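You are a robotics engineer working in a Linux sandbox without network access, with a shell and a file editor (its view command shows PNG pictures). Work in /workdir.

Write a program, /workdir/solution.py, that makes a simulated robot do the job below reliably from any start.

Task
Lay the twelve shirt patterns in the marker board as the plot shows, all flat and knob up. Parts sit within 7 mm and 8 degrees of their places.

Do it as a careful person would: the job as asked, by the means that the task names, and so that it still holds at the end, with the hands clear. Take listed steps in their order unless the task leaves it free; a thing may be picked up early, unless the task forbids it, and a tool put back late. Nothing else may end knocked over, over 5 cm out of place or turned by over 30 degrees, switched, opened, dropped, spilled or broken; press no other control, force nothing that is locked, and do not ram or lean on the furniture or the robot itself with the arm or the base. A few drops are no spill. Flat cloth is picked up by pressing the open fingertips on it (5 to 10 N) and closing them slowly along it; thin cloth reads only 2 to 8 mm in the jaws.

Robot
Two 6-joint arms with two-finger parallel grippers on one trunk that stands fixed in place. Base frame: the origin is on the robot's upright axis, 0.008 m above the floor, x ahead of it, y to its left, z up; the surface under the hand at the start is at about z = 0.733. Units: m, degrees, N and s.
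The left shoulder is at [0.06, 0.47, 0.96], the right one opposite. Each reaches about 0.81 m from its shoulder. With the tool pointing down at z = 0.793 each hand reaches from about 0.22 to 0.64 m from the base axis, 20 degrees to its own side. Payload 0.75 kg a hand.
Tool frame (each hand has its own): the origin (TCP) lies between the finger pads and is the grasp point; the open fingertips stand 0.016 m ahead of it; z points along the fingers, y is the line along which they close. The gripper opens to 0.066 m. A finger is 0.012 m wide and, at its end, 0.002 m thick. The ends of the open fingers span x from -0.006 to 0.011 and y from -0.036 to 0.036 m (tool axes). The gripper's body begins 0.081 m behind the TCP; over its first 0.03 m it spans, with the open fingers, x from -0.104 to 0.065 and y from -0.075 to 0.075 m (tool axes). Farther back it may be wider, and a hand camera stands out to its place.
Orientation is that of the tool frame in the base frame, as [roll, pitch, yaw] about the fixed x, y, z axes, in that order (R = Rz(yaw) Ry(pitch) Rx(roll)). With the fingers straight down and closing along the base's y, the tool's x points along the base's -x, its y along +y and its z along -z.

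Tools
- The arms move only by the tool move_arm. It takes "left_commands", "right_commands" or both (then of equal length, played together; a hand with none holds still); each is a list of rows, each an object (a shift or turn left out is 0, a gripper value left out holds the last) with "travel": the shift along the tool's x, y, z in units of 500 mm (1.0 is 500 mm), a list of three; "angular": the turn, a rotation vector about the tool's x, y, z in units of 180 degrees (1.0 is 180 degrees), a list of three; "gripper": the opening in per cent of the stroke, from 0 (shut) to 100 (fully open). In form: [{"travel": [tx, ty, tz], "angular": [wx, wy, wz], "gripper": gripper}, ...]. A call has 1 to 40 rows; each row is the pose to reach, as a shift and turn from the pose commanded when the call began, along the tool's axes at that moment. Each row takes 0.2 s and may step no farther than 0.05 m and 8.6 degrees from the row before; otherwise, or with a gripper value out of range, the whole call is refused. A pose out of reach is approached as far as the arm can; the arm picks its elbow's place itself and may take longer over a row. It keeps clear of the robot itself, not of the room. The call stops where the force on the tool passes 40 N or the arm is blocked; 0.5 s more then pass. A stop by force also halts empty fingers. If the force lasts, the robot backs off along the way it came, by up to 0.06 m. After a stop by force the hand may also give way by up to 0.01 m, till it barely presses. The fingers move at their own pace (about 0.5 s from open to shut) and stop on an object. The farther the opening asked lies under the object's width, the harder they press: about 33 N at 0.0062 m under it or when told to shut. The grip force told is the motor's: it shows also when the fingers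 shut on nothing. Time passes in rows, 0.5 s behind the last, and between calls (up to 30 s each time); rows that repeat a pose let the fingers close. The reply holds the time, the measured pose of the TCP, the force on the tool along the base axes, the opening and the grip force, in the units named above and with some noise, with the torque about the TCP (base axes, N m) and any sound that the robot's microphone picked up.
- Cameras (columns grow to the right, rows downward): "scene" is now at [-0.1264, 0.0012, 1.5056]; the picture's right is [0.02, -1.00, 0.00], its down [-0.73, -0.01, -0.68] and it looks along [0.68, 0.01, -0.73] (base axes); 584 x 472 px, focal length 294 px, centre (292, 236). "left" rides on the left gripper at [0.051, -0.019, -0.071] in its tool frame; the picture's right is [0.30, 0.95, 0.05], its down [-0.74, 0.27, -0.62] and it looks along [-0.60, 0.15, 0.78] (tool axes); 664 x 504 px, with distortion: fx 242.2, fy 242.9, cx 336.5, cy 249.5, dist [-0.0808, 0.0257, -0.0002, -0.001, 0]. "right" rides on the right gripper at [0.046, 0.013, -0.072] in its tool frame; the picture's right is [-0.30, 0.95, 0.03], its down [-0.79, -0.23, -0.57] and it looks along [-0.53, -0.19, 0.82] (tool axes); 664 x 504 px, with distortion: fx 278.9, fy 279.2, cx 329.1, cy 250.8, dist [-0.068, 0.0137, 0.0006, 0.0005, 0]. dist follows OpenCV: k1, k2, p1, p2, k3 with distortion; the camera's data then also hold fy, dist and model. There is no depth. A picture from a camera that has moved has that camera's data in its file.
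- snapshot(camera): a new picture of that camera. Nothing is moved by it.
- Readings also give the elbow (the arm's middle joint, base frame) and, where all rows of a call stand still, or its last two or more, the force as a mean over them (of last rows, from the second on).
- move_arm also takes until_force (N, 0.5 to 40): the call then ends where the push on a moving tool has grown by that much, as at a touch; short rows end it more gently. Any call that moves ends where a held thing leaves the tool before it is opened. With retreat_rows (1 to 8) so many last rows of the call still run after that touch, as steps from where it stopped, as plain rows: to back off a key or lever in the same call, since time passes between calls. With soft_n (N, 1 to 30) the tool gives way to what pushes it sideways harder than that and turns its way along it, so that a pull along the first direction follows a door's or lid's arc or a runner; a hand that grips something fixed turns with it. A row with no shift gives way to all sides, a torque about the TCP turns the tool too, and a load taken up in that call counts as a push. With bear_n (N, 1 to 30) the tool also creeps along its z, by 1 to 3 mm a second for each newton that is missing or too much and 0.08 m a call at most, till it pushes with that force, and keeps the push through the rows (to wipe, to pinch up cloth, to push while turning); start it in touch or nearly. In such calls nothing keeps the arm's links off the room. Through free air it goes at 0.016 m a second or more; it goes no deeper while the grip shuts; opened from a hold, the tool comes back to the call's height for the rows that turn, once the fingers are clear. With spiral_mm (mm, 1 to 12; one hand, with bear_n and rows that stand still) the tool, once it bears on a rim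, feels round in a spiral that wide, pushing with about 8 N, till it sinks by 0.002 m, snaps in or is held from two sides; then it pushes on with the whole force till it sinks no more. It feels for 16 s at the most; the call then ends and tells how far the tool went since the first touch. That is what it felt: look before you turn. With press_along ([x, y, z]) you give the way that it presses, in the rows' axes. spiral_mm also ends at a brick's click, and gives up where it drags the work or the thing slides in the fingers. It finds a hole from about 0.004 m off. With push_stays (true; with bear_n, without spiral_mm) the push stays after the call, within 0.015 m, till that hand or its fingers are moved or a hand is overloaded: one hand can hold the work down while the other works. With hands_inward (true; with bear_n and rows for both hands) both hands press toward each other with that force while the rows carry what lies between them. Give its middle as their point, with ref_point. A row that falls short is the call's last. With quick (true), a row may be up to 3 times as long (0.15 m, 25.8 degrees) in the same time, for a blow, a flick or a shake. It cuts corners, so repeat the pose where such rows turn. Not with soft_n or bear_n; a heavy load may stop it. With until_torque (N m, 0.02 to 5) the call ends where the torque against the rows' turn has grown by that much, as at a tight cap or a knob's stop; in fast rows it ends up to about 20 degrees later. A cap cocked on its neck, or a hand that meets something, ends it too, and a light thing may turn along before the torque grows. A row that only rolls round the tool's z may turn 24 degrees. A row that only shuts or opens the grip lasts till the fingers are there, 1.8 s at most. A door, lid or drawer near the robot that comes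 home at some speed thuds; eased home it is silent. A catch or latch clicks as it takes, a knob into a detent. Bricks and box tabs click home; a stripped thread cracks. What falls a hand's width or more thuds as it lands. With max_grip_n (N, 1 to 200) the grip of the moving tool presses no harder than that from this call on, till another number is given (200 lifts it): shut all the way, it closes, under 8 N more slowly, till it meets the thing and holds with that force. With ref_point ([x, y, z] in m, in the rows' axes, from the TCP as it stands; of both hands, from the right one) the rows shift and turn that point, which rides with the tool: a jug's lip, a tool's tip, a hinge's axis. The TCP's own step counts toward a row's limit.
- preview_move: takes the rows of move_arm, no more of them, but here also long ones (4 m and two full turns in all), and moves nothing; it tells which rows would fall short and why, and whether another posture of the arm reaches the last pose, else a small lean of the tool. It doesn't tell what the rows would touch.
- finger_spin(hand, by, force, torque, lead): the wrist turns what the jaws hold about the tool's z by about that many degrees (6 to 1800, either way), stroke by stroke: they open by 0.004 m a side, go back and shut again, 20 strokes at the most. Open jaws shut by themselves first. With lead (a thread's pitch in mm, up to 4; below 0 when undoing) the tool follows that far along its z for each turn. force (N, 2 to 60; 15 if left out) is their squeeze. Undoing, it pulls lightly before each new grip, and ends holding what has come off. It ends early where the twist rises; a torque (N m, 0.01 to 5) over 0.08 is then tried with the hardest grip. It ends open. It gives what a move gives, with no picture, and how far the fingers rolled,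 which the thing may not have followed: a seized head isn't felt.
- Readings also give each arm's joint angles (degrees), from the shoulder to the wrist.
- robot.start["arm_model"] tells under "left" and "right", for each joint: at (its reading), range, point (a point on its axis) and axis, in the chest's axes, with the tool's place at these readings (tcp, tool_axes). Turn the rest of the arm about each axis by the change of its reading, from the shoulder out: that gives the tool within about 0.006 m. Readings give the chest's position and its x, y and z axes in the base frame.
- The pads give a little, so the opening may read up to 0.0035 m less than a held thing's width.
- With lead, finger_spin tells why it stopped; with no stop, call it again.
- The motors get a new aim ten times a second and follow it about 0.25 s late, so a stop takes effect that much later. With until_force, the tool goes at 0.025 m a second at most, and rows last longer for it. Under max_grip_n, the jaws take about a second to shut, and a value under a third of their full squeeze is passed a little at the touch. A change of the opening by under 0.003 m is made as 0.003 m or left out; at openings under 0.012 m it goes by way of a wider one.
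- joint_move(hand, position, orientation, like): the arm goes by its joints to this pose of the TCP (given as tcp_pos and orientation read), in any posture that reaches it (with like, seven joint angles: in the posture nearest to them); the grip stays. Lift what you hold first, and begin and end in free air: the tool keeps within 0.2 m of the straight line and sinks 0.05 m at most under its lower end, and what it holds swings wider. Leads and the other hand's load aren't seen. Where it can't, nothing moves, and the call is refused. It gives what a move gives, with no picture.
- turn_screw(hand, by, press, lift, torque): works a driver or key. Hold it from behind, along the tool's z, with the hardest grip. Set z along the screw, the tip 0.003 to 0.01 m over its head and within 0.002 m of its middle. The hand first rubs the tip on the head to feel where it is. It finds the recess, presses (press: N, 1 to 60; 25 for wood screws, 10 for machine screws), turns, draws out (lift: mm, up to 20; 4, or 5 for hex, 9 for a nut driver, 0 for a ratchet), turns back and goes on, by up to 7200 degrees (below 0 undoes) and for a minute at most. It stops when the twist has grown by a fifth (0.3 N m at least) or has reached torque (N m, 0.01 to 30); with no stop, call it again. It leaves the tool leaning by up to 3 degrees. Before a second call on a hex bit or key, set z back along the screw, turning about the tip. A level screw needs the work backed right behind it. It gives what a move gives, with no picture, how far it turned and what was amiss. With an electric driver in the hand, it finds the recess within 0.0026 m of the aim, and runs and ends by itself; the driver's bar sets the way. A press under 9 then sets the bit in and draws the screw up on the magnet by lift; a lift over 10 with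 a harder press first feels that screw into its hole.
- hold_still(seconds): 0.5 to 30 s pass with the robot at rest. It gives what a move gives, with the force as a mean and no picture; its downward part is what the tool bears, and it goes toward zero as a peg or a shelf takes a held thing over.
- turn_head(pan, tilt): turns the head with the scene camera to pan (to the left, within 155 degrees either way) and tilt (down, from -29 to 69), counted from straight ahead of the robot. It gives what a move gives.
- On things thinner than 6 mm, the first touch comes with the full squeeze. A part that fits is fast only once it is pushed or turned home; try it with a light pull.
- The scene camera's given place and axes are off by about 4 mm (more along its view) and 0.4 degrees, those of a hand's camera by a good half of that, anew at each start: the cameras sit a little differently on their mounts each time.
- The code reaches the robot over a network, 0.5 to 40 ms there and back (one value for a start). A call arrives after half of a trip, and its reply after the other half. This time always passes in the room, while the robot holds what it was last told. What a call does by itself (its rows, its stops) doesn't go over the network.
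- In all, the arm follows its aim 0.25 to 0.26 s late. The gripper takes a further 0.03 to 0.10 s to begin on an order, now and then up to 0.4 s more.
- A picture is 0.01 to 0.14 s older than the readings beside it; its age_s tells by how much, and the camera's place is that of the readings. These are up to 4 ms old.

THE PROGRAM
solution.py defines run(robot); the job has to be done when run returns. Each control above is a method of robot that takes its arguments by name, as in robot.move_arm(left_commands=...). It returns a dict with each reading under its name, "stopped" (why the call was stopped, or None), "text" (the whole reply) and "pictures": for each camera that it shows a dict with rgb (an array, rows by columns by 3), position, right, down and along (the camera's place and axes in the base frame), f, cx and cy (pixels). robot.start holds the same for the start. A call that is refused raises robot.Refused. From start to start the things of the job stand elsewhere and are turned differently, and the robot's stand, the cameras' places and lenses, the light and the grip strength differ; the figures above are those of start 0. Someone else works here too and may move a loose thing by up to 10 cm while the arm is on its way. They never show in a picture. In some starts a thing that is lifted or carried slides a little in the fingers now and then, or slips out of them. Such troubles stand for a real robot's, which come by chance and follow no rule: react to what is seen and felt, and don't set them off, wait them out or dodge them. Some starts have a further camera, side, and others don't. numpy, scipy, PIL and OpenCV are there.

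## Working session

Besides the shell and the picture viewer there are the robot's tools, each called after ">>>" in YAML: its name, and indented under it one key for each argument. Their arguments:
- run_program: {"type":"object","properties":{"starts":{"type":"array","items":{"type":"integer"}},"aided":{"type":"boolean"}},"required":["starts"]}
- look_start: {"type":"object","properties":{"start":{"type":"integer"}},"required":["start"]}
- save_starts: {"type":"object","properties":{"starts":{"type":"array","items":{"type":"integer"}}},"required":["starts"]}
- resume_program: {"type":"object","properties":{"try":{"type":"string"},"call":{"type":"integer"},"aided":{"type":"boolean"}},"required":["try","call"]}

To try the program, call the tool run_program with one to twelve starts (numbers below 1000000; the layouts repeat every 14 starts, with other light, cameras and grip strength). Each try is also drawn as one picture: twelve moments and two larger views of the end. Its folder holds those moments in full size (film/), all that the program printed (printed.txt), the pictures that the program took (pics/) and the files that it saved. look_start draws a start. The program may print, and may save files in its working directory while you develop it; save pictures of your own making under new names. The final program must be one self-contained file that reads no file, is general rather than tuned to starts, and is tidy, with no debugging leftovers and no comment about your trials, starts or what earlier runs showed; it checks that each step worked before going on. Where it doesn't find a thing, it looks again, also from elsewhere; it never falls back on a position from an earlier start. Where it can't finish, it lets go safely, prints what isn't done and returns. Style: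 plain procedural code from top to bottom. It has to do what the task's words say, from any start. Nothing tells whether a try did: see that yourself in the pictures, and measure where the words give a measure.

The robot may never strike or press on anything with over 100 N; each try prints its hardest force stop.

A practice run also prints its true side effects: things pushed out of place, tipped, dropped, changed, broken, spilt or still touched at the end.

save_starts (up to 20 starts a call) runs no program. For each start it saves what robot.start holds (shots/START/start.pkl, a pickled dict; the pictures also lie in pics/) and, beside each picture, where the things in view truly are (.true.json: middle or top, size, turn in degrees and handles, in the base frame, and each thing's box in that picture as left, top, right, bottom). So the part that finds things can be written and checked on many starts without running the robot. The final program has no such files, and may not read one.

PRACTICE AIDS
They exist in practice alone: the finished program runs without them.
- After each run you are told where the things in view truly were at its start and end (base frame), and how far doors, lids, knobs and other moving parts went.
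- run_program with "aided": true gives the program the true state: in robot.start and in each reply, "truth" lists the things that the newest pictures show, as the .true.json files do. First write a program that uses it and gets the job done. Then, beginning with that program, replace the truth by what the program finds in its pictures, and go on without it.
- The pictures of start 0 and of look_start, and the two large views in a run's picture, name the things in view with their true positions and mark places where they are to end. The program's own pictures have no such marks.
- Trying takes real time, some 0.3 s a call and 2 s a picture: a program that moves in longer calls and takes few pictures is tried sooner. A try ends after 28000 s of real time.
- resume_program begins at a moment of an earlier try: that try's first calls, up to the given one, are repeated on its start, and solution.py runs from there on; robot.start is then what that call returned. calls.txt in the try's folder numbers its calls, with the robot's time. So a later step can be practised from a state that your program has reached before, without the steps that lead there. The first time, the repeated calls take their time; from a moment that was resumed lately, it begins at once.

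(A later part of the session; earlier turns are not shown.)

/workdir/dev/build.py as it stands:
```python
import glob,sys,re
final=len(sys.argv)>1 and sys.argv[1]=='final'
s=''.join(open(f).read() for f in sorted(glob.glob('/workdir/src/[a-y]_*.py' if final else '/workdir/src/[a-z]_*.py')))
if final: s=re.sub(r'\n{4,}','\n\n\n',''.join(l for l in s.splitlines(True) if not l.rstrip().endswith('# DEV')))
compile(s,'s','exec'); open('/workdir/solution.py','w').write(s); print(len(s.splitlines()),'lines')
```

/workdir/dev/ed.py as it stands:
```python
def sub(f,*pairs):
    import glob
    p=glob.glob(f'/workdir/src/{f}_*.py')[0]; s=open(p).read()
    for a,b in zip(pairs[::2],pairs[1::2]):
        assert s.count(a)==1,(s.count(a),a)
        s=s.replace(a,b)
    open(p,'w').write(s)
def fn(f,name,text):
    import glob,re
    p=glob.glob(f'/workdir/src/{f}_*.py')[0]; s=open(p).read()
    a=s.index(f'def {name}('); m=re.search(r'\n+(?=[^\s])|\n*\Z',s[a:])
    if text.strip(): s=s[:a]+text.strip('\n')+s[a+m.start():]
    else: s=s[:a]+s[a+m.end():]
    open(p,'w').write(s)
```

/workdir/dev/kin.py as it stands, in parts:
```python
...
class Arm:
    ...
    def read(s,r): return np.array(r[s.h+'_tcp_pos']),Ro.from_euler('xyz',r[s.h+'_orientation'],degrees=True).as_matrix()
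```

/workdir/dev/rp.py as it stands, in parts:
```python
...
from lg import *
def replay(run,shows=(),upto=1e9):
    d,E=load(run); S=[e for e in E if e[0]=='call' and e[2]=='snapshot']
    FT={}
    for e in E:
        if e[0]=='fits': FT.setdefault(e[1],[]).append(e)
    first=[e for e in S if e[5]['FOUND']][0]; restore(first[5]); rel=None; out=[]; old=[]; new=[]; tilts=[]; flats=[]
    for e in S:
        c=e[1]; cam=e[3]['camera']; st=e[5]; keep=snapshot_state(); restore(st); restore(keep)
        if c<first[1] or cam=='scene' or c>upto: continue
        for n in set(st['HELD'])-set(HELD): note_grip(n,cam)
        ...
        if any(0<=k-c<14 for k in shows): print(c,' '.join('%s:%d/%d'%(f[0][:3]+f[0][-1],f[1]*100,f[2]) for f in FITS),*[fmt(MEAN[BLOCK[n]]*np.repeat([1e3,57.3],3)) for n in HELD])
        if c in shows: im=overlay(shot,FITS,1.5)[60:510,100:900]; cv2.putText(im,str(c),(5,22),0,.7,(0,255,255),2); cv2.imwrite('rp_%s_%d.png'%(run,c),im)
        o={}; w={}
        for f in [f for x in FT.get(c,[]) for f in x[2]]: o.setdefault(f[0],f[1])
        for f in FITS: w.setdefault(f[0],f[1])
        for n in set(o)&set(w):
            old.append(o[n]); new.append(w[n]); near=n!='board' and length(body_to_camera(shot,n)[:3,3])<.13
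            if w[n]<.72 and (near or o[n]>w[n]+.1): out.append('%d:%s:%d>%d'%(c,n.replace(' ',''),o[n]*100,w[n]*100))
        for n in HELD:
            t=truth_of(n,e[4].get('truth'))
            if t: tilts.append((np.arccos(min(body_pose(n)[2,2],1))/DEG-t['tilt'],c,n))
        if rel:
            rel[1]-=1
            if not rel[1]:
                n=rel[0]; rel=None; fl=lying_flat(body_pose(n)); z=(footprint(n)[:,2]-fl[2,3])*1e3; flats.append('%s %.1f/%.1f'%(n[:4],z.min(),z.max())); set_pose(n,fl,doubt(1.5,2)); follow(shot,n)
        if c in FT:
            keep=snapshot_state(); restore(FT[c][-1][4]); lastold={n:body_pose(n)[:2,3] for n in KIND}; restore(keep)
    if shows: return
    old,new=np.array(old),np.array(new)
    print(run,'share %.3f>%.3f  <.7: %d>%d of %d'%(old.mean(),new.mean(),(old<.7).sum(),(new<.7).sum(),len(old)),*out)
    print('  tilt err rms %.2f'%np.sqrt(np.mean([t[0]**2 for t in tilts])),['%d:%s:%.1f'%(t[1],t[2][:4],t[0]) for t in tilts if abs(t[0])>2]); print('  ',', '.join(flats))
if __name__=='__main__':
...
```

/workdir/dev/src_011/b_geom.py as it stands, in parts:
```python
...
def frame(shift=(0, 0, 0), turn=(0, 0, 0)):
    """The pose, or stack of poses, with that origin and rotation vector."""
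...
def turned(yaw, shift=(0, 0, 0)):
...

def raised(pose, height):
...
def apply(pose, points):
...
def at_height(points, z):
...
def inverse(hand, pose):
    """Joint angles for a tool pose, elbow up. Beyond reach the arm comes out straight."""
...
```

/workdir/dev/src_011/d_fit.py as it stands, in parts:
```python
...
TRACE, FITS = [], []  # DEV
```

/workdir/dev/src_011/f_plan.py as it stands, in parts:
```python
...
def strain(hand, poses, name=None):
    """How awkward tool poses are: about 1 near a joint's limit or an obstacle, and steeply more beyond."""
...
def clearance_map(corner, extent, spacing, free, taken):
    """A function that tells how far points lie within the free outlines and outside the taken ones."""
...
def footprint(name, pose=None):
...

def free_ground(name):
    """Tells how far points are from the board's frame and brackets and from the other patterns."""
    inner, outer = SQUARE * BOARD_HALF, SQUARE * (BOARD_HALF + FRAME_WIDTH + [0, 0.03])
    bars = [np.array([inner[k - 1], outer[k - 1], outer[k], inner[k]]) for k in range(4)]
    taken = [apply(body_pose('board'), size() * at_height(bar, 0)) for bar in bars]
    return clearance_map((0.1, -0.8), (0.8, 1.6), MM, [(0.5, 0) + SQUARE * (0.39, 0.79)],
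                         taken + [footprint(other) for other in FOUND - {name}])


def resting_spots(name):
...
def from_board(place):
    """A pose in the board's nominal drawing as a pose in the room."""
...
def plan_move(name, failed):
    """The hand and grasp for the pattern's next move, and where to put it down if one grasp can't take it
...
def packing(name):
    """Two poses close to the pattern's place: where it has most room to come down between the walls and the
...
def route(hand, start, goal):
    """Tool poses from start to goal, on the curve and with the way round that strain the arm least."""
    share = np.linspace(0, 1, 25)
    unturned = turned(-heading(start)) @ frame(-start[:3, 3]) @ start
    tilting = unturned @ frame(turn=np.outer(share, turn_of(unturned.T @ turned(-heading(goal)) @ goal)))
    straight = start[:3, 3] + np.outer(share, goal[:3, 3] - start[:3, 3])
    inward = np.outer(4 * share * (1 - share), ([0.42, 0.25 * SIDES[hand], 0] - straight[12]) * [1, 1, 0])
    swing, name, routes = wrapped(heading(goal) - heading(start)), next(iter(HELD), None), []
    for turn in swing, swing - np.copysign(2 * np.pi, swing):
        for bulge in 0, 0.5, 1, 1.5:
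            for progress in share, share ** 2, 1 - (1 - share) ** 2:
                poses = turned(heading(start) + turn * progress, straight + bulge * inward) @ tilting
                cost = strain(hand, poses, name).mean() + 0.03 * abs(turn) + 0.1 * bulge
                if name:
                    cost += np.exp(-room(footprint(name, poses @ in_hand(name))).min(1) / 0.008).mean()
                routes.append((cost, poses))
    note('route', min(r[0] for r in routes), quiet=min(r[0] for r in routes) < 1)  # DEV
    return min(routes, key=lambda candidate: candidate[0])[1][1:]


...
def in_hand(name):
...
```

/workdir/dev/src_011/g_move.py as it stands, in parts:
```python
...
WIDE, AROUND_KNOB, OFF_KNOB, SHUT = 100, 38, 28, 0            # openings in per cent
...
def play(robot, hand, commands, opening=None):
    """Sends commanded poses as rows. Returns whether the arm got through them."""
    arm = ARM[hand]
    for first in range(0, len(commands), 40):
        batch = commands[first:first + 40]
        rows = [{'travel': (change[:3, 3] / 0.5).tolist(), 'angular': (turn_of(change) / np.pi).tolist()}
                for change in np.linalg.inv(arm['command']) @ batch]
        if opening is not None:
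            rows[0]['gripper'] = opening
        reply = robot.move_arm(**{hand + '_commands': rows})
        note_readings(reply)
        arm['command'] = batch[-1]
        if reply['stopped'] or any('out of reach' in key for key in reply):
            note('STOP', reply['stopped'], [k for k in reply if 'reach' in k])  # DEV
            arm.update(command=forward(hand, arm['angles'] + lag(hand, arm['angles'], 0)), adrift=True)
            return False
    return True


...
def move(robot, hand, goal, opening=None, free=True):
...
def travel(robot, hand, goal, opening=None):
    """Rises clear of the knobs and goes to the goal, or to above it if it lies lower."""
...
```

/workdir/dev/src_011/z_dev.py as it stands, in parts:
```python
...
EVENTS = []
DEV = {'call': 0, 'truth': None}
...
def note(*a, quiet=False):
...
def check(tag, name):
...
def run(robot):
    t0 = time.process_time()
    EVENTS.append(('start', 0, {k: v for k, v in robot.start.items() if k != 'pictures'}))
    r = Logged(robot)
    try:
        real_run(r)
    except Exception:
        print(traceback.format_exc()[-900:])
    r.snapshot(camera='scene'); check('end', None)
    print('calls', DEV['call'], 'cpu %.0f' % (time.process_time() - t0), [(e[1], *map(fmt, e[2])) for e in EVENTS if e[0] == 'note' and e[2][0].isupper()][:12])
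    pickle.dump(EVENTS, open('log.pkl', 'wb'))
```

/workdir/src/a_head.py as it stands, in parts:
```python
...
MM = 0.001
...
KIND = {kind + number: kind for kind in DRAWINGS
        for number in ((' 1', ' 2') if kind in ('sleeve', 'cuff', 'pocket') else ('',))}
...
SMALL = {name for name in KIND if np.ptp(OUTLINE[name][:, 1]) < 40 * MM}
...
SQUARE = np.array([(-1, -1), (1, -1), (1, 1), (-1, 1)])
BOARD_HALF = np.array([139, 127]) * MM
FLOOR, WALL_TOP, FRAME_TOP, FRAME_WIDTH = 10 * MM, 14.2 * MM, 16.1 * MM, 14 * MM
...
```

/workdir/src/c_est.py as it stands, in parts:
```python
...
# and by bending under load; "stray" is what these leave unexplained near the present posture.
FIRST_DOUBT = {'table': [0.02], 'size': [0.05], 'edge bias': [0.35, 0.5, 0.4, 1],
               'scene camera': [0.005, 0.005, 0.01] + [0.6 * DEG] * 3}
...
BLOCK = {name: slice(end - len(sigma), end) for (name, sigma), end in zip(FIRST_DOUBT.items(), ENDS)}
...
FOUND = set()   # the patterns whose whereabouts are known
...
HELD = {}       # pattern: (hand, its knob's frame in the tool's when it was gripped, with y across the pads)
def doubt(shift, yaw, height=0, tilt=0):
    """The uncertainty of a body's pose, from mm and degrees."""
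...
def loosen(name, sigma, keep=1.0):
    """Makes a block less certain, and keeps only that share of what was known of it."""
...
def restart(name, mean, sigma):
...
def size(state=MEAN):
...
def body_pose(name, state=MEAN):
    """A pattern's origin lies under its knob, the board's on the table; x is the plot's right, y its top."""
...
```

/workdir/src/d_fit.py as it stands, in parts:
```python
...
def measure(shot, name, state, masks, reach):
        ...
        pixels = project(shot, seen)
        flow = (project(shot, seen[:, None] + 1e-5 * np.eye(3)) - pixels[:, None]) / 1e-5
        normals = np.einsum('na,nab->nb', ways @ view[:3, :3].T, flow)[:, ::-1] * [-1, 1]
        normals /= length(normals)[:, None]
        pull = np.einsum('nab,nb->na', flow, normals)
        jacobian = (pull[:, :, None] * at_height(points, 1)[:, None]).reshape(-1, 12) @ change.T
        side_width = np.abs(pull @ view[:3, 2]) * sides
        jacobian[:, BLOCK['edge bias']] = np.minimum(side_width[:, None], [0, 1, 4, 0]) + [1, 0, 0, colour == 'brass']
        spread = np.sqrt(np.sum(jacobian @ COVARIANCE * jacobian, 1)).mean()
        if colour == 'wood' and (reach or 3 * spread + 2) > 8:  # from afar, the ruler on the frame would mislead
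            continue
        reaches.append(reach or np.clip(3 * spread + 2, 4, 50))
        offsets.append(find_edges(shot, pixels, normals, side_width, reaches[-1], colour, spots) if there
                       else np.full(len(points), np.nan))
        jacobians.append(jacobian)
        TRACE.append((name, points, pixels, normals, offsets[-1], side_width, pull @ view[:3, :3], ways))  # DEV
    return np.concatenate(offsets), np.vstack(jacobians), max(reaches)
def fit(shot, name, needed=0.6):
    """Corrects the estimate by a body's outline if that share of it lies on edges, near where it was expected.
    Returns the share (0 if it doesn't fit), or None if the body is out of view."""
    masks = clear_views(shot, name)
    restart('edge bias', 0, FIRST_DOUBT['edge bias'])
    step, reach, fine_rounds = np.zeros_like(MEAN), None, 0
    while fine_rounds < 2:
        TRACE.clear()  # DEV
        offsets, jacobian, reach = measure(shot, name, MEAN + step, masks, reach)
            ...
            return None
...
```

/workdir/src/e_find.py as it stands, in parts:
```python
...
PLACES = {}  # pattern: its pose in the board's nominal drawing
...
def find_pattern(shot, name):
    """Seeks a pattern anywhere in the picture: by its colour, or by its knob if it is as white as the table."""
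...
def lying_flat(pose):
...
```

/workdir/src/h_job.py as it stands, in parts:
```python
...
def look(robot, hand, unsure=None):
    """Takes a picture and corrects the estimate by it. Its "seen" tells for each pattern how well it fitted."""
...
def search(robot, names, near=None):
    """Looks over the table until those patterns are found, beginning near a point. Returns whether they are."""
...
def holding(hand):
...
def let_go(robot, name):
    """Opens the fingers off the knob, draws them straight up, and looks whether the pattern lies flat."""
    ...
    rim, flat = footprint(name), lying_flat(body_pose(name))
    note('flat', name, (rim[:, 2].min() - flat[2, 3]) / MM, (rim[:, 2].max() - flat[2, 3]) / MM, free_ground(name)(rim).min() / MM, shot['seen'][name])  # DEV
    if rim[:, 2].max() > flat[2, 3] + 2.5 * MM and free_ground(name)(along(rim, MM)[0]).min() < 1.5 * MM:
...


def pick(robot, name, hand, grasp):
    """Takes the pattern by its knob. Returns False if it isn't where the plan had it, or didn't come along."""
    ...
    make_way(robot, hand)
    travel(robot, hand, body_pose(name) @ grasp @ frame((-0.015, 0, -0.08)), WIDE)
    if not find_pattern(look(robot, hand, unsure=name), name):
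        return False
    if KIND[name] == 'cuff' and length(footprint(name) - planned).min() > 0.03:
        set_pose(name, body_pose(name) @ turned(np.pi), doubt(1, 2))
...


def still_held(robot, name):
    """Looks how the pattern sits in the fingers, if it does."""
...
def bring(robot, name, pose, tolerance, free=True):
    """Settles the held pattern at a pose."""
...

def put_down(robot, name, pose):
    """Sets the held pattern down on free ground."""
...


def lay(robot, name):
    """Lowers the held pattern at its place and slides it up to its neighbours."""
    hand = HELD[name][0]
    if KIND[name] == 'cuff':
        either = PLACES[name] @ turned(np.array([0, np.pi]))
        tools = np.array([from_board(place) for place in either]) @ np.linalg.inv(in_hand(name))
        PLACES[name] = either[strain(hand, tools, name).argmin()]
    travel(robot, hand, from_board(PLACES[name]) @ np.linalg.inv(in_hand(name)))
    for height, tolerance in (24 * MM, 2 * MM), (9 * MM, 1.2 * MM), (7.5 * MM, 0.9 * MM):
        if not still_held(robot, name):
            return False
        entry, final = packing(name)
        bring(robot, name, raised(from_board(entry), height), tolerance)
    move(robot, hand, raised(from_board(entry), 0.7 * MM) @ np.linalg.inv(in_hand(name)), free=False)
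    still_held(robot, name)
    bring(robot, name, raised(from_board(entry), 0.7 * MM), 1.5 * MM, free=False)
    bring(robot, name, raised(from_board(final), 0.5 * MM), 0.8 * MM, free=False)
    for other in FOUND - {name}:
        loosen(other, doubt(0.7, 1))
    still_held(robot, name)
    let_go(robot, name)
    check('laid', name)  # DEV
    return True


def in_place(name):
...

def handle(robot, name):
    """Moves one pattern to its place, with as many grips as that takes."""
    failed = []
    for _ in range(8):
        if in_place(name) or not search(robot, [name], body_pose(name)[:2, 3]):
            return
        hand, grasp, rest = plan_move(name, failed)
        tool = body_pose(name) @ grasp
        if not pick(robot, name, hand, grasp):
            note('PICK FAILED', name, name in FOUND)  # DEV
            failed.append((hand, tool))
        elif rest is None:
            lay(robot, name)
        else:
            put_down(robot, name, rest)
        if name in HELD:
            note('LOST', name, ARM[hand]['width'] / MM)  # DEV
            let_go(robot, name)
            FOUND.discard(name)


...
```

```bash
cd /workdir/dev && python3 - <<'E'
from ed import *
sub('d',"""        spread = np.sqrt(""","""        pixels += normals * (jacobian * state)[:, BLOCK['edge bias']].sum(1, keepdims=True)
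        spread = np.sqrt(""","restart('edge bias', 0, ","restart('edge bias', [0, 0, 0, 0.8], ")
sub('c',"[0.35, 0.5, 0.4, 1]","[0.3, 0.5, 0.2, 0.5]")
s=open('rp.py').read()
s=s.replace("        for n in HELD:\n","        BI.extend((f[5]) for f in FITS if f[1]>.9 and f[0] in SMALL and len(f[4])>1)\n        for n in HELD:\n").replace("def replay","BI=[]\ndef replay").replace("    print('  tilt","    print('  bias',np.mean(BI,0),np.std(BI,0)); BI.clear()\n    print('  tilt")
open('rp.py','w').write(s)
E
(python3 rp.py 011_start1 011_start2 > o1.txt 2>&1 &  python3 rp.py 011_start3 011_start6 > o2.txt 2>&1; wait); cat o1.txt o2.txt
```

```text
011_start1 share 0.934>0.967  <.7: 46>20 of 931 496:cuff2:99>39 610:sleeve1:42>25 706:sleeve2:100>64
  bias [-0.01 -0.02 -0.01  0.08] [ 0.11  0.16  0.05  0.28]
  tilt err rms 0.64 ['101:cuff:2.0', '132:cuff:2.1']
   cuff -0.4/0.1, cuff -0.5/0.4, cuff -0.8/-0.1, pock 0.1/0.7, pock -0.3/0.2, pock 0.3/1.0, cuff -0.3/0.0, cuff -0.0/0.0, cuff -0.5/-0.3, cuff -0.7/-0.3, cuff -0.4/0.1, coll 0.1/0.1, coll -0.1/0.3, coll -0.4/0.4, coll -0.0/0.5, yoke 0.2/0.3, slee -0.3/0.1, righ 0.1/0.2, slee -0.2/0.1, left -0.7/0.2, back 0.1/0.5
011_start2 share 0.935>0.977  <.7: 42>8 of 818 124:cuff1:28>40 562:board:44>29 567:board:43>30 584:sleeve2:73>67
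  bias [-0.02 -0.04 -0.02  0.08] [ 0.11  0.17  0.06  0.31]
  tilt err rms 0.64 ['244:pock:2.0']
   cuff -0.5/-0.2, cuff -0.4/0.3, pock 0.2/0.3, pock 0.3/0.7, pock -0.5/0.4, pock 0.1/0.8, cuff -0.3/0.3, cuff -0.3/0.0, coll -0.1/0.1, coll 0.1/0.4, coll -0.1/0.3, yoke -0.7/0.2, yoke 0.0/0.2, slee 0.0/0.2, righ -0.3/0.3, slee -0.4/-0.2, left 0.1/0.3, back 0.1/0.6
011_start3 share 0.948>0.973  <.7: 28>10 of 1069 36:board:90>66 223:board:84>66 258:pocket1:51>40 403:cuff1:100>37 509:pocket2:85>62 515:pocket2:88>59
  bias [-0.01 -0.02 -0.01  0.04] [ 0.11  0.15  0.05  0.36]
  tilt err rms 0.47 []
   cuff -0.7/0.2, pock -0.5/-0.4, pock -0.8/-0.5, pock 0.5/0.8, cuff 0.1/0.7, coll 0.3/0.6, coll -0.6/-0.2, coll -0.5/0.3, yoke -0.6/-0.3, slee 0.0/0.4, righ -0.6/-0.0, righ 0.2/0.3, slee 0.1/0.2, left -0.8/-0.1, left -0.1/0.1, back 0.1/0.2, pock 1.0/1.3
011_start6 share 0.930>0.955  <.7: 53>36 of 1155 196:pocket1:46>31 260:leftfront:94>69 270:cuff2:100>69 625:cuff1:58>48 745:cuff2:91>67 747:cuff2:89>60
  bias [-0.07 -0.06 -0.02  0.1 ] [ 0.14  0.17  0.08  0.28]
  tilt err rms 0.50 []
   cuff -0.4/0.6, pock 0.2/0.6, pock 0.2/0.5, pock -0.2/0.2, pock 0.1/0.7, cuff -0.8/-0.1, cuff -0.6/-0.2, cuff -2.0/-1.3, coll 0.5/1.1, coll 0.1/0.3, coll -0.1/0.4, yoke -1.1/-0.5, yoke -0.2/0.1, slee -0.4/0.0, righ 0.0/0.0, slee -0.1/0.0, left 0.1/0.1, back 0.0/0.3
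```

```bash
cd /workdir/dev && python3 - <<'E'
from ed import *
sub('d',"[0, 0, 0, 0.8]","[0, 0, 0, 0.9]")
fn('f','free_ground','''
def free_ground(name):
    """Tells how far points are from the board's frame and brackets and from the other patterns. The table may
    end right before the board, so only the strip in line with the board counts."""
    inner, outer = SQUARE * BOARD_HALF, SQUARE * (BOARD_HALF + FRAME_WIDTH + [0, 0.03])
    areas = [SQUARE * (0.45, BOARD_HALF[1] + 0.03)] + [[inner[k - 1], outer[k - 1], outer[k], inner[k]] for k in range(4)]
    strip, *bars = apply(body_pose('board'), size() * at_height(np.array(areas), 0))
    return clearance_map((0.1, -0.8), (0.8, 1.6), MM, [strip], bars + [footprint(other) for other in FOUND - {name}])
''')
sub('f',"""                if name:
                    cost +=""","""                cost += 100 * (np.abs(np.diff(inverse(hand, poses), axis=0)).max() > np.pi)  # past a joint's end
                if name:
                    cost +=""")
sub('g',"""        reply = robot.move_arm(**{hand + '_commands': rows})
""","""        try:
            reply = robot.move_arm(**{hand + '_commands': rows})
        except robot.Refused as refusal:
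            print('A move of the %s arm was refused: %s' % (hand, refusal))
            return False
""","note('STOP', reply['stopped'], [k for k in reply if 'reach' in k])","note('STOP', reply['stopped'] or [reply[k].split(': ')[1][:22] for k in reply if 'reach' in k][0])")
sub('h',"""    travel(robot, hand, body_pose(name) @ grasp @ frame((-0.015, 0, -0.08)), WIDE)
    if not find_pattern(look(robot, hand, unsure=name), name):
        return False
""","""    if not (travel(robot, hand, body_pose(name) @ grasp @ frame((-0.015, 0, -0.08)), WIDE)
            and find_pattern(look(robot, hand, unsure=name), name)):
        return False
""")
fn('h','put_down','''
def carry(robot, name, pose):
    """Takes the held pattern to above a pose, in a second go if the arm is stopped."""
    hand = HELD[name][0]
    return any(holding(hand) and travel(robot, hand, pose @ np.linalg.inv(in_hand(name))) for _ in range(2))


def put_down(robot, name, pose):
    """Sets the held pattern down on free ground, or where it is if the arm can't get there."""
    if not carry(robot, name, pose):
        pose = body_pose(name)
    for height, tolerance in (8 * MM, 3 * MM), (0, 1.5 * MM):
        if still_held(robot, name) or holding(HELD[name][0]):
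            bring(robot, name, raised(lying_flat(pose), height), tolerance, free=height > 0)
''')
fn('h','lay','''
def lay(robot, name):
    """Lowers the held pattern at its place and slides it up to its neighbours. Returns whether it got there."""
    hand = HELD[name][0]
    if KIND[name] == 'cuff':
        either = PLACES[name] @ turned(np.array([0, np.pi]))
        tools = np.array([from_board(place) for place in either]) @ np.linalg.inv(in_hand(name))
        PLACES[name] = either[strain(hand, tools, name).argmin()]
    if not carry(robot, name, from_board(PLACES[name])):
        return False
    for height, tolerance in (24 * MM, 2 * MM), (9 * MM, 1.2 * MM), (7.5 * MM, 0.9 * MM):
        if not still_held(robot, name):
            return False
        entry, final = packing(name)
        if not bring(robot, name, raised(from_board(entry), height), tolerance):
            return False
    move(robot, hand, raised(from_board(entry), 0.7 * MM) @ np.linalg.inv(in_hand(name)), free=False)
    still_held(robot, name)
    bring(robot, name, raised(from_board(entry), 0.7 * MM), 1.5 * MM, free=False)
    bring(robot, name, raised(from_board(final), 0.5 * MM), 0.8 * MM, free=False)
    for other in FOUND - {name}:
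        loosen(other, doubt(0.7, 1))
    still_held(robot, name)
    return True
''')
fn('h','handle','''
def handle(robot, name):
    """Moves one pattern to its place, with as many grips as that takes."""
    failed = []
    for _ in range(8):
        if in_place(name) or not search(robot, [name], body_pose(name)[:2, 3]):
            return
        hand, grasp, rest = plan_move(name, failed)
        origin = body_pose(name)
        if not (pick(robot, name, hand, grasp) and (rest is not None or lay(robot, name))):
            note('FAILED', name, name in FOUND, name in HELD, holding(hand))  # DEV
            failed.append((hand, origin @ grasp))
            rest = origin
        if name in HELD:
            if rest is not None:
                put_down(robot, name, rest)
            let_go(robot, name)
            check('laid' if rest is None else 'put', name)  # DEV
''')
sub('z',"[(e[1], *map(fmt, e[2])) for e in EVENTS if e[0] == 'note' and e[2][0].isupper()][:12])","'; '.join([' '.join(map(fmt, (e[1], *e[2]))).replace('True', 'T').replace('False', 'F') for e in EVENTS if e[0] == 'note' and e[2][0].isupper()][:12]))")
E
cat u8.py; python3 build.py
```

```text
from u1 import *
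NOM=dict(zip(KIND,[(-65.5,-65,0),(-67.5,27,0),(-57.5,92,2),(77,-2,2),(75,-81,0),(60.5,51.5,0),(42.5,77.5,0),(80.5,96,0),(39.5,115.5,0),(91.5,115.5,0),(123.5,86,0),(123.5,52,0)]))
if __name__=='__main__':
  for s in range(14):
    st=pickle.load(open(f'../shots/{s}/start.pkl','rb')); fresh(st); import json
    T={}
    for f in glob.glob(f'../shots/{s}/pics/*.true.json'):
        j=json.load(open(f)); j=j if isinstance(j,list) else [v for v in j.values() if isinstance(v,list)][0]
        for t in j: T[(t['name'],*t['centre'])]=t
    TT=names(list(T.values()),None); B,a,_=find_board(st['pictures']['scene']); set_pose('board',turned(-np.pi/2,[*B[:2],table()]),doubt(1,1))
    for n,t in TT.items(): p=true_pose(n,t,1); p[2,3]=table(); set_pose(n,p,doubt(1,1)); FOUND.add(n)
    for n,(x,y,k) in NOM.items(): PLACES[n]=turned(k*np.pi/2,[x*MM,y*MM,FLOOR])
    out=[]; t0=time.time()
    for n in sorted(TT, key=lambda name: -apply(PLACES[name], at_height(OUTLINE[name], 0)).mean(0) @ [0.8, 1, 0]):
        o=n[:2]+n[-1]+':'
        for k in range(4):
            h,g,rest=plan_move(n,[]); e=EVENTS[-1][2]; goal=from_board(PLACES[n]) if rest is None else rest
            if 'cuff' in n and rest is None and strain(h,goal@g,n)>strain(h,goal@turned(np.pi)@g,n): goal=goal@turned(np.pi)
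            R=route(h,clear_above(body_pose(n)@g),clear_above(goal@g)); w=max(strain(h,R,n).max(),0); w2=max(strain(h,goal@g,n),strain(h,body_pose(n)@g,n))
            o+='%s%d%s%s'%(h[0].upper(),e[3],'(r%.0f)'%w if w>3 else '','(e%.0f)'%w2 if w2>3 else ''); set_pose(n,goal,doubt(1,1))
            if rest is None: break
        out.append(o)
    print(s,B[:2],' '.join(out),'%.0fs'%(time.time()-t0))
1358 lines
```

```bash
cd /workdir && ls && wc -l src/*.py solution.py && cat src/a_head.py src/b_geom.py src/c_est.py
```

```text
dev
pics
runs
shots
solution.py
src
start0
    62 src/a_head.py
   143 src/b_geom.py
   111 src/c_est.py
   235 src/d_fit.py
   178 src/e_find.py
   191 src/f_plan.py
   123 src/g_move.py
   271 src/h_job.py
    44 src/z_dev.py
  1358 solution.py
  2716 total
"""Lays the twelve shirt patterns in the marker board as the plot shows.

The arms' readings are too coarse for gaps of 2 mm. So one Kalman filter holds the errors of the arms
and cameras together with the poses of the board and the patterns, and every picture corrects it by
the outlines that it shows. Lengths are in m and angles in radians; a pose is a 4 x 4 matrix.
"""
import cv2
import numpy as np
from scipy import ndimage
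from scipy.spatial.transform import Rotation

MM = 0.001
DEG = np.pi / 180
SIDES = {'left': 1, 'right': -1}


def mirrored(half, flip):
    """A symmetric outline from one half of it."""
    other = [(x * flip[0], y * flip[1]) for x, y in half[::-1]]
    return half + [corner for corner in other if corner not in half]


# The parts at nominal size: each plate's outline, counter-clockwise, and the place of its knob, in mm.
FRONT = [(0, 0), (132, 0), (135, 10), (141, 17), (150, 19), (144, 50), (122, 49), (112, 53), (108, 63),
         (58, 61), (6, 63), (0, 38)]
DRAWINGS = {
    'back': (mirrored([(150, 48), (126, 48), (115, 52), (110, 60), (58, 58), (6, 60), (0, 28)], (1, -1)), (72, 0)),
    'left front': (FRONT, (70, 30)),
    'right front': ([(x, -y) for x, y in FRONT[::-1]], (70, -30)),
    'sleeve': (mirrored([(122, 0), (120, 8), (113, 19), (101, 32), (96, 44), (0, 28)], (1, -1)), (60, 0)),
    'yoke': (mirrored([(46, 0), (46, 15), (19, 24), (13, 17), (0, 15)], (-1, 1)), (0, 7.5)),
    'collar': (mirrored([(37, 0), (44, 17), (20, 15)], (-1, 1)), (-18, 7.5)),
    'collar stand': (mirrored([(46, 0), (46, 8), (43, 12), (38, 14)], (-1, 1)), (20, 7)),
    'cuff': (mirrored([(25, 0), (25, 20)], (-1, 1)), (0, 10)),
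    'pocket': (mirrored([(0, 0), (13.5, 6), (13.5, 30)], (-1, 1)), (0, 16)),
}
KIND = {kind + number: kind for kind in DRAWINGS
        for number in ((' 1', ' 2') if kind in ('sleeve', 'cuff', 'pocket') else ('',))}
OUTLINE = {name: np.subtract(*DRAWINGS[kind]) * MM for name, kind in KIND.items()}
SMALL = {name for name in KIND if np.ptp(OUTLINE[name][:, 1]) < 40 * MM}
PLATE, KNOB_TOP, KNOB_RADIUS = 4 * MM, 20 * MM, 5.5 * MM

# The board: half of its floor, and the heights above the table of floor, inner wall and frame.
SQUARE = np.array([(-1, -1), (1, -1), (1, 1), (-1, 1)])
BOARD_HALF = np.array([139, 127]) * MM
FLOOR, WALL_TOP, FRAME_TOP, FRAME_WIDTH = 10 * MM, 14.2 * MM, 16.1 * MM, 14 * MM

# Cross-sections of a finger in the tool frame: z, x from and to, y from and to (outward of the opening).
FINGER = np.array([(15.15, -1.7, 8.2, -0.3, 1.3), (-10, -10.3, 12.5, 2, 12.1), (-22, -14, 14, 2, 20),
                   (-30, -15, 15, 2, 33), (-45, -17, 20, 2, 36), (-75, -20, 22, 3, 36)]) * MM

# Hue (degrees), saturation and brightness (the table's is 1), each from and to.
COLOURS = {
    'back': (30, 75, 0.35, 1, 0.4, 9), 'left front': (-30, 16, 0.3, 1, 0.3, 9),
    'right front': (4, 38, 0.46, 1, 0.4, 9), 'sleeve': (95, 168, 0.18, 1, 0.25, 9),
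    'yoke': (0, 360, 0, 0.22, 0.5, 9), 'collar': (240, 300, 0.2, 1, 0.3, 9),
    'collar stand': (-55, 12, 0.13, 0.58, 0.35, 9), 'cuff': (158, 206, 0.3, 1, 0.22, 9),
    'pocket': (190, 230, 0.25, 1, 0.55, 9), 'floor': (200, 250, 0.17, 1, 0.15, 0.85),
    'wood': (10, 60, 0.17, 0.6, 0.4, 9), 'brass': (22, 75, 0.28, 1, 0.25, 9), 'finger': (0, 360, 0, 1, 0, 0.6),
}
GREY = 150  # pictures are balanced so that the table has this value


# ---------------------------------------------------------------- geometry and kinematics

ARM = {'left': {}, 'right': {}}
JOINTS = [0, 1, 3, 4, 5, 6]


def frame(shift=(0, 0, 0), turn=(0, 0, 0)):
    """The pose, or stack of poses, with that origin and rotation vector."""
    shift, turn = np.broadcast_arrays(np.asarray(shift, float), np.asarray(turn, float))
    pose = np.tile(np.eye(4), shift.shape[:-1] + (1, 1))
    pose[..., :3, :3] = Rotation.from_rotvec(turn.reshape(-1, 3).copy()).as_matrix().reshape(turn.shape + (3,))
    pose[..., :3, 3] = shift
    return pose


def turned(yaw, shift=(0, 0, 0)):
    return frame(shift, np.multiply.outer(yaw, [0, 0, 1]))


def raised(pose, height):
    return frame((0, 0, height)) @ pose


def yaw_of(pose):
    return np.arctan2(pose[..., 1, 0] - pose[..., 0, 1], pose[..., 0, 0] + pose[..., 1, 1])


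def turn_of(pose):
    return Rotation.from_matrix(pose[:3, :3]).as_rotvec()


def wrapped(angle):
    return (angle + np.pi) % (2 * np.pi) - np.pi


def length(vectors):
    return np.linalg.norm(vectors, axis=-1)


def apply(pose, points):
    return points @ np.swapaxes(pose[..., :3, :3], -1, -2) + pose[..., None, :3, 3]


def at_height(points, z):
    return np.concatenate([points, np.full(points.shape[:-1] + (1,), z)], -1)


def grid(xs, ys):
    return np.stack(np.meshgrid(xs, ys), -1)


def table_grid(spacing):
    """Points over all of the table that the arms can reach."""
    return grid(np.arange(0.12, 0.86, spacing), np.arange(-0.74, 0.74, spacing))


def along(corners, spacing):
    """Points spread over the sides of a closed outline, and the direction of the side at each."""
    sides = np.roll(corners, -1, 0) - corners
    counts = np.ceil(length(sides) / spacing).astype(int)
    side = np.repeat(np.arange(len(corners)), counts)
    share = np.concatenate([(np.arange(count) + 0.5) / count for count in counts])
    return corners[side] + share[:, None] * sides[side], sides[side] / length(sides[side])[:, None]


def joint_frames(arm, angles):
    """How each link has moved from where it is with all joints at zero."""
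    frames = [np.eye(4)]
    for axis, point, angle in zip(arm['axes'], arm['points'], np.moveaxis(angles, -1, 0)):
        joint = frame(point, np.multiply.outer(angle, axis))
        joint[..., :3, 3] -= joint[..., :3, :3] @ point
        frames.append(frames[-1] @ joint)
    return frames[1:]


def forward(hand, angles):
    return joint_frames(ARM[hand], angles)[-1] @ ARM[hand]['tool']


def inverse(hand, pose):
    """Joint angles for a tool pose, elbow up. Beyond reach the arm comes out straight."""
    arm = ARM[hand]
    shoulder, elbow, wrist = arm['points'][[1, 2, 4]]
    upper, fore = length(elbow - shoulder), length(wrist - elbow)
    crank = np.arctan2(*(elbow - shoulder)[[0, 2]])
    hand_frame = pose @ np.linalg.inv(arm['tool'])
    x, y, z = np.moveaxis(apply(hand_frame, wrist[None])[..., 0, :] - shoulder, -1, 0)
    bend = np.arccos(np.clip((x * x + y * y + z * z - upper ** 2 - fore ** 2) / (2 * upper * fore), -1, 1))
    heading = np.arctan2(y, x)
    slope = np.arctan2(np.hypot(x, y), z) - np.arctan2(fore * np.sin(bend), upper + fore * np.cos(bend))
    rest = frame(turn=np.multiply.outer(-slope - bend, [0, 1, 0])) @ turned(-heading) @ hand_frame
    angles = [heading, slope - crank, bend + crank, np.arctan2(rest[..., 1, 2], rest[..., 0, 2]),
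              np.arccos(np.clip(rest[..., 2, 2], -1, 1)), np.arctan2(rest[..., 2, 1], -rest[..., 2, 0])]
    return np.stack(angles, -1) * arm['axes'].sum(1)


def gravity_torque(hand, angles):
    """What the weight of upper arm, forearm and gripper puts on each joint, in N m."""
    arm = ARM[hand]
    links = np.array(joint_frames(arm, angles))
    points = apply(links, arm['points'][:, None])[:, 0]
    axes = np.einsum('jab,jb->ja', links[:, :3, :3], arm['axes'])
    gripper = (links[-1] @ arm['tool'] @ [-0.01, 0, -0.11, 1])[:3]
    torque = np.zeros(6)
    for mass, centre, count in (0.8, points[1:3].mean(0), 2), (0.7, points[[2, 4]].mean(0), 4), (0.9, gripper, 6):
        torque[:count] += np.sum(np.cross(centre - points, [0, 0, -9.81 * mass]) * axes, 1)[:count]
    return torque


def read_pose(reply, hand):
    turn = Rotation.from_euler('xyz', reply[hand + '_orientation'], degrees=True).as_rotvec()
    return frame(reply[hand + '_tcp_pos'], turn)


def picture_pose(picture):
    axes = np.transpose([picture['right'], picture['down'], picture['along']])
    return frame(picture['position'], turn_of(axes))


def note_readings(reply):
    for hand, arm in ARM.items():
        arm['angles'] = inverse(hand, read_pose(reply, hand))
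        arm['width'] = reply[hand + '_width']


def load_arms(start):
    """Takes the arm models back to zero angles, where each arm lies in a plane with its axes along the base's."""
    for hand, arm in ARM.items():
        model, chest = start['arm_model'][hand], np.array(start['chest position'])
        axes = np.array(model['axis'])[JOINTS]
        arm.update(axes=axes / length(axes)[:, None], points=np.array(model['point'])[JOINTS] + chest)
        links = np.array(joint_frames(arm, -np.radians(model['at'])[JOINTS]))
        points = apply(links, arm['points'][:, None])[:, 0]
        tool = links[-1] @ frame(model['tcp'] + chest, turn_of(np.transpose(model['tool_axes'])))
        tool[:3, :3] = np.round(tool[:3, :3])
        points[:, 1] = tool[1, 3] = points[1, 1]
        points[3:, 0] = tool[0, 3] = points[2, 0]
        arm.update(axes=np.round(np.einsum('jab,jb->ja', links[:, :3, :3], arm['axes'])), points=points, tool=tool,
                   mount=np.linalg.inv(read_pose(start, hand)) @ picture_pose(start['pictures'][hand]),
                   last_look=np.zeros(6), extra_lag=np.zeros((2, 6)), command=read_pose(start, hand), adrift=True)
    note_readings(start)


# ---------------------------------------------------------------- the estimate

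# Its blocks, with their first uncertainty. A joint's reading is off by an offset, by a share of its angle
# and by bending under load; "stray" is what these leave unexplained near the present posture.
FIRST_DOUBT = {'table': [0.02], 'size': [0.05], 'edge bias': [0.3, 0.5, 0.2, 0.5],
               'scene camera': [0.005, 0.005, 0.01] + [0.6 * DEG] * 3}
for side in SIDES:
    FIRST_DOUBT[side + ' offset'] = np.array([1, 1, 1.5, 3, 3, 3]) * DEG
    FIRST_DOUBT[side + ' gain'] = [0.008] * 6
    FIRST_DOUBT[side + ' flex'] = np.array([0, 0.1, 0.15, 0.4, 0.4, 0]) * DEG
    FIRST_DOUBT[side + ' stray'] = [0.7 * MM] * 3 + [0.2 * DEG] * 3
    FIRST_DOUBT[side + ' camera'] = [0.002, 0.002, 0.004] + [0.2 * DEG] * 3
for body in ['board', *KIND]:
    FIRST_DOUBT[body] = [0.01, 0.01, 0, 0, 0, 3 * DEG]
ENDS = np.cumsum([len(sigma) for sigma in FIRST_DOUBT.values()])
BLOCK = {name: slice(end - len(sigma), end) for (name, sigma), end in zip(FIRST_DOUBT.items(), ENDS)}
MEAN = np.zeros(ENDS[-1])
COVARIANCE = np.diag(np.concatenate(list(FIRST_DOUBT.values())) ** 2)
FOUND = set()   # the patterns whose whereabouts are known
ASLANT = set()  # those that rest on an edge of something
HELD = {}       # pattern: (hand, its knob's frame in the tool's when it was gripped, with y across the pads)


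def doubt(shift, yaw, height=0, tilt=0):
    """The uncertainty of a body's pose, from mm and degrees."""
    return np.array([shift * MM, shift * MM, height * MM, tilt * DEG, tilt * DEG, yaw * DEG])


def slack(shift, yaw, height, tilt):
    """The same for a held pattern: the pads keep its knob from moving or tilting toward them."""
    return doubt(shift, yaw, height, tilt) * [1, 0.3, 1, 0.3, 1, 1]


def loosen(name, sigma, keep=1.0):
    """Makes a block less certain, and keeps only that share of what was known of it."""
    block = BLOCK[name]
    MEAN[block] *= keep
    COVARIANCE[block, :] *= keep
    COVARIANCE[:, block] *= keep
    COVARIANCE[block, block] += np.diag(np.square(sigma))


def restart(name, mean, sigma):
    loosen(name, sigma, keep=0)
    MEAN[BLOCK[name]] = mean


def size(state=MEAN):
    return 1 + state[..., BLOCK['size'].start]


def table(state=MEAN):
    return 0.733 + state[..., BLOCK['table'].start]


def block_frame(name, state):
    values = state[..., BLOCK[name]]
    return frame(values[..., :3], values[..., 3:] * [1, 1, 0]) @ turned(values[..., 5])


def joint_error(hand, angles, state=MEAN):
    return (state[..., BLOCK[hand + ' offset']] + state[..., BLOCK[hand + ' gain']] * angles
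            + state[..., BLOCK[hand + ' flex']] * gravity_torque(hand, angles))


def tool_pose(hand, state=MEAN):
    """Where the tool truly is."""
    angles = ARM[hand]['angles']
    return forward(hand, angles + joint_error(hand, angles, state)) @ block_frame(hand + ' stray', state)


def body_pose(name, state=MEAN):
    """A pattern's origin lies under its knob, the board's on the table; x is the plot's right, y its top."""
    if name in ARM:
        return tool_pose(name, state)
    pose = block_frame(name, state)
    if name in HELD:
        hand, grip = HELD[name]
        return tool_pose(hand, state) @ grip @ pose
    pose[..., 2, 3] = table(state) + size(state) * pose[..., 2, 3]
    return pose


def set_pose(name, pose, sigma):
    yaw = yaw_of(pose)
    restart(name, [*pose[:2, 3], (pose[2, 3] - table()) / size(), *turn_of(pose @ turned(-yaw))[:2], yaw], sigma)


def note_grip(name, hand):
    seat = np.linalg.inv(tool_pose(hand)) @ body_pose(name)
    seat[1, 3] = 0
    yaw = np.arctan2(*seat[1, :2])
    seat = seat @ turned(-yaw) @ frame(turn=(np.arcsin(seat[1, 2]), 0, 0))
    HELD[name] = hand, seat
    restart(name, [0, 0, 0, 0, 0, yaw], slack(1.5, 3, 0.7, 2))


def camera_pose(shot, state=MEAN):
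    camera = shot['camera']
    given = tool_pose(camera, state) @ ARM[camera]['mount'] if camera in ARM else picture_pose(shot)
    return given @ block_frame(camera + ' camera', state)


def body_to_camera(shot, name, state=MEAN):
    """Takes points of a body's nominal drawing to the camera's frame."""
    view = np.linalg.inv(camera_pose(shot, state)) @ body_pose(name, state)
    if name not in ARM:
        view[..., :3, :3] *= np.asarray(size(state))[..., None, None]
    return view
```

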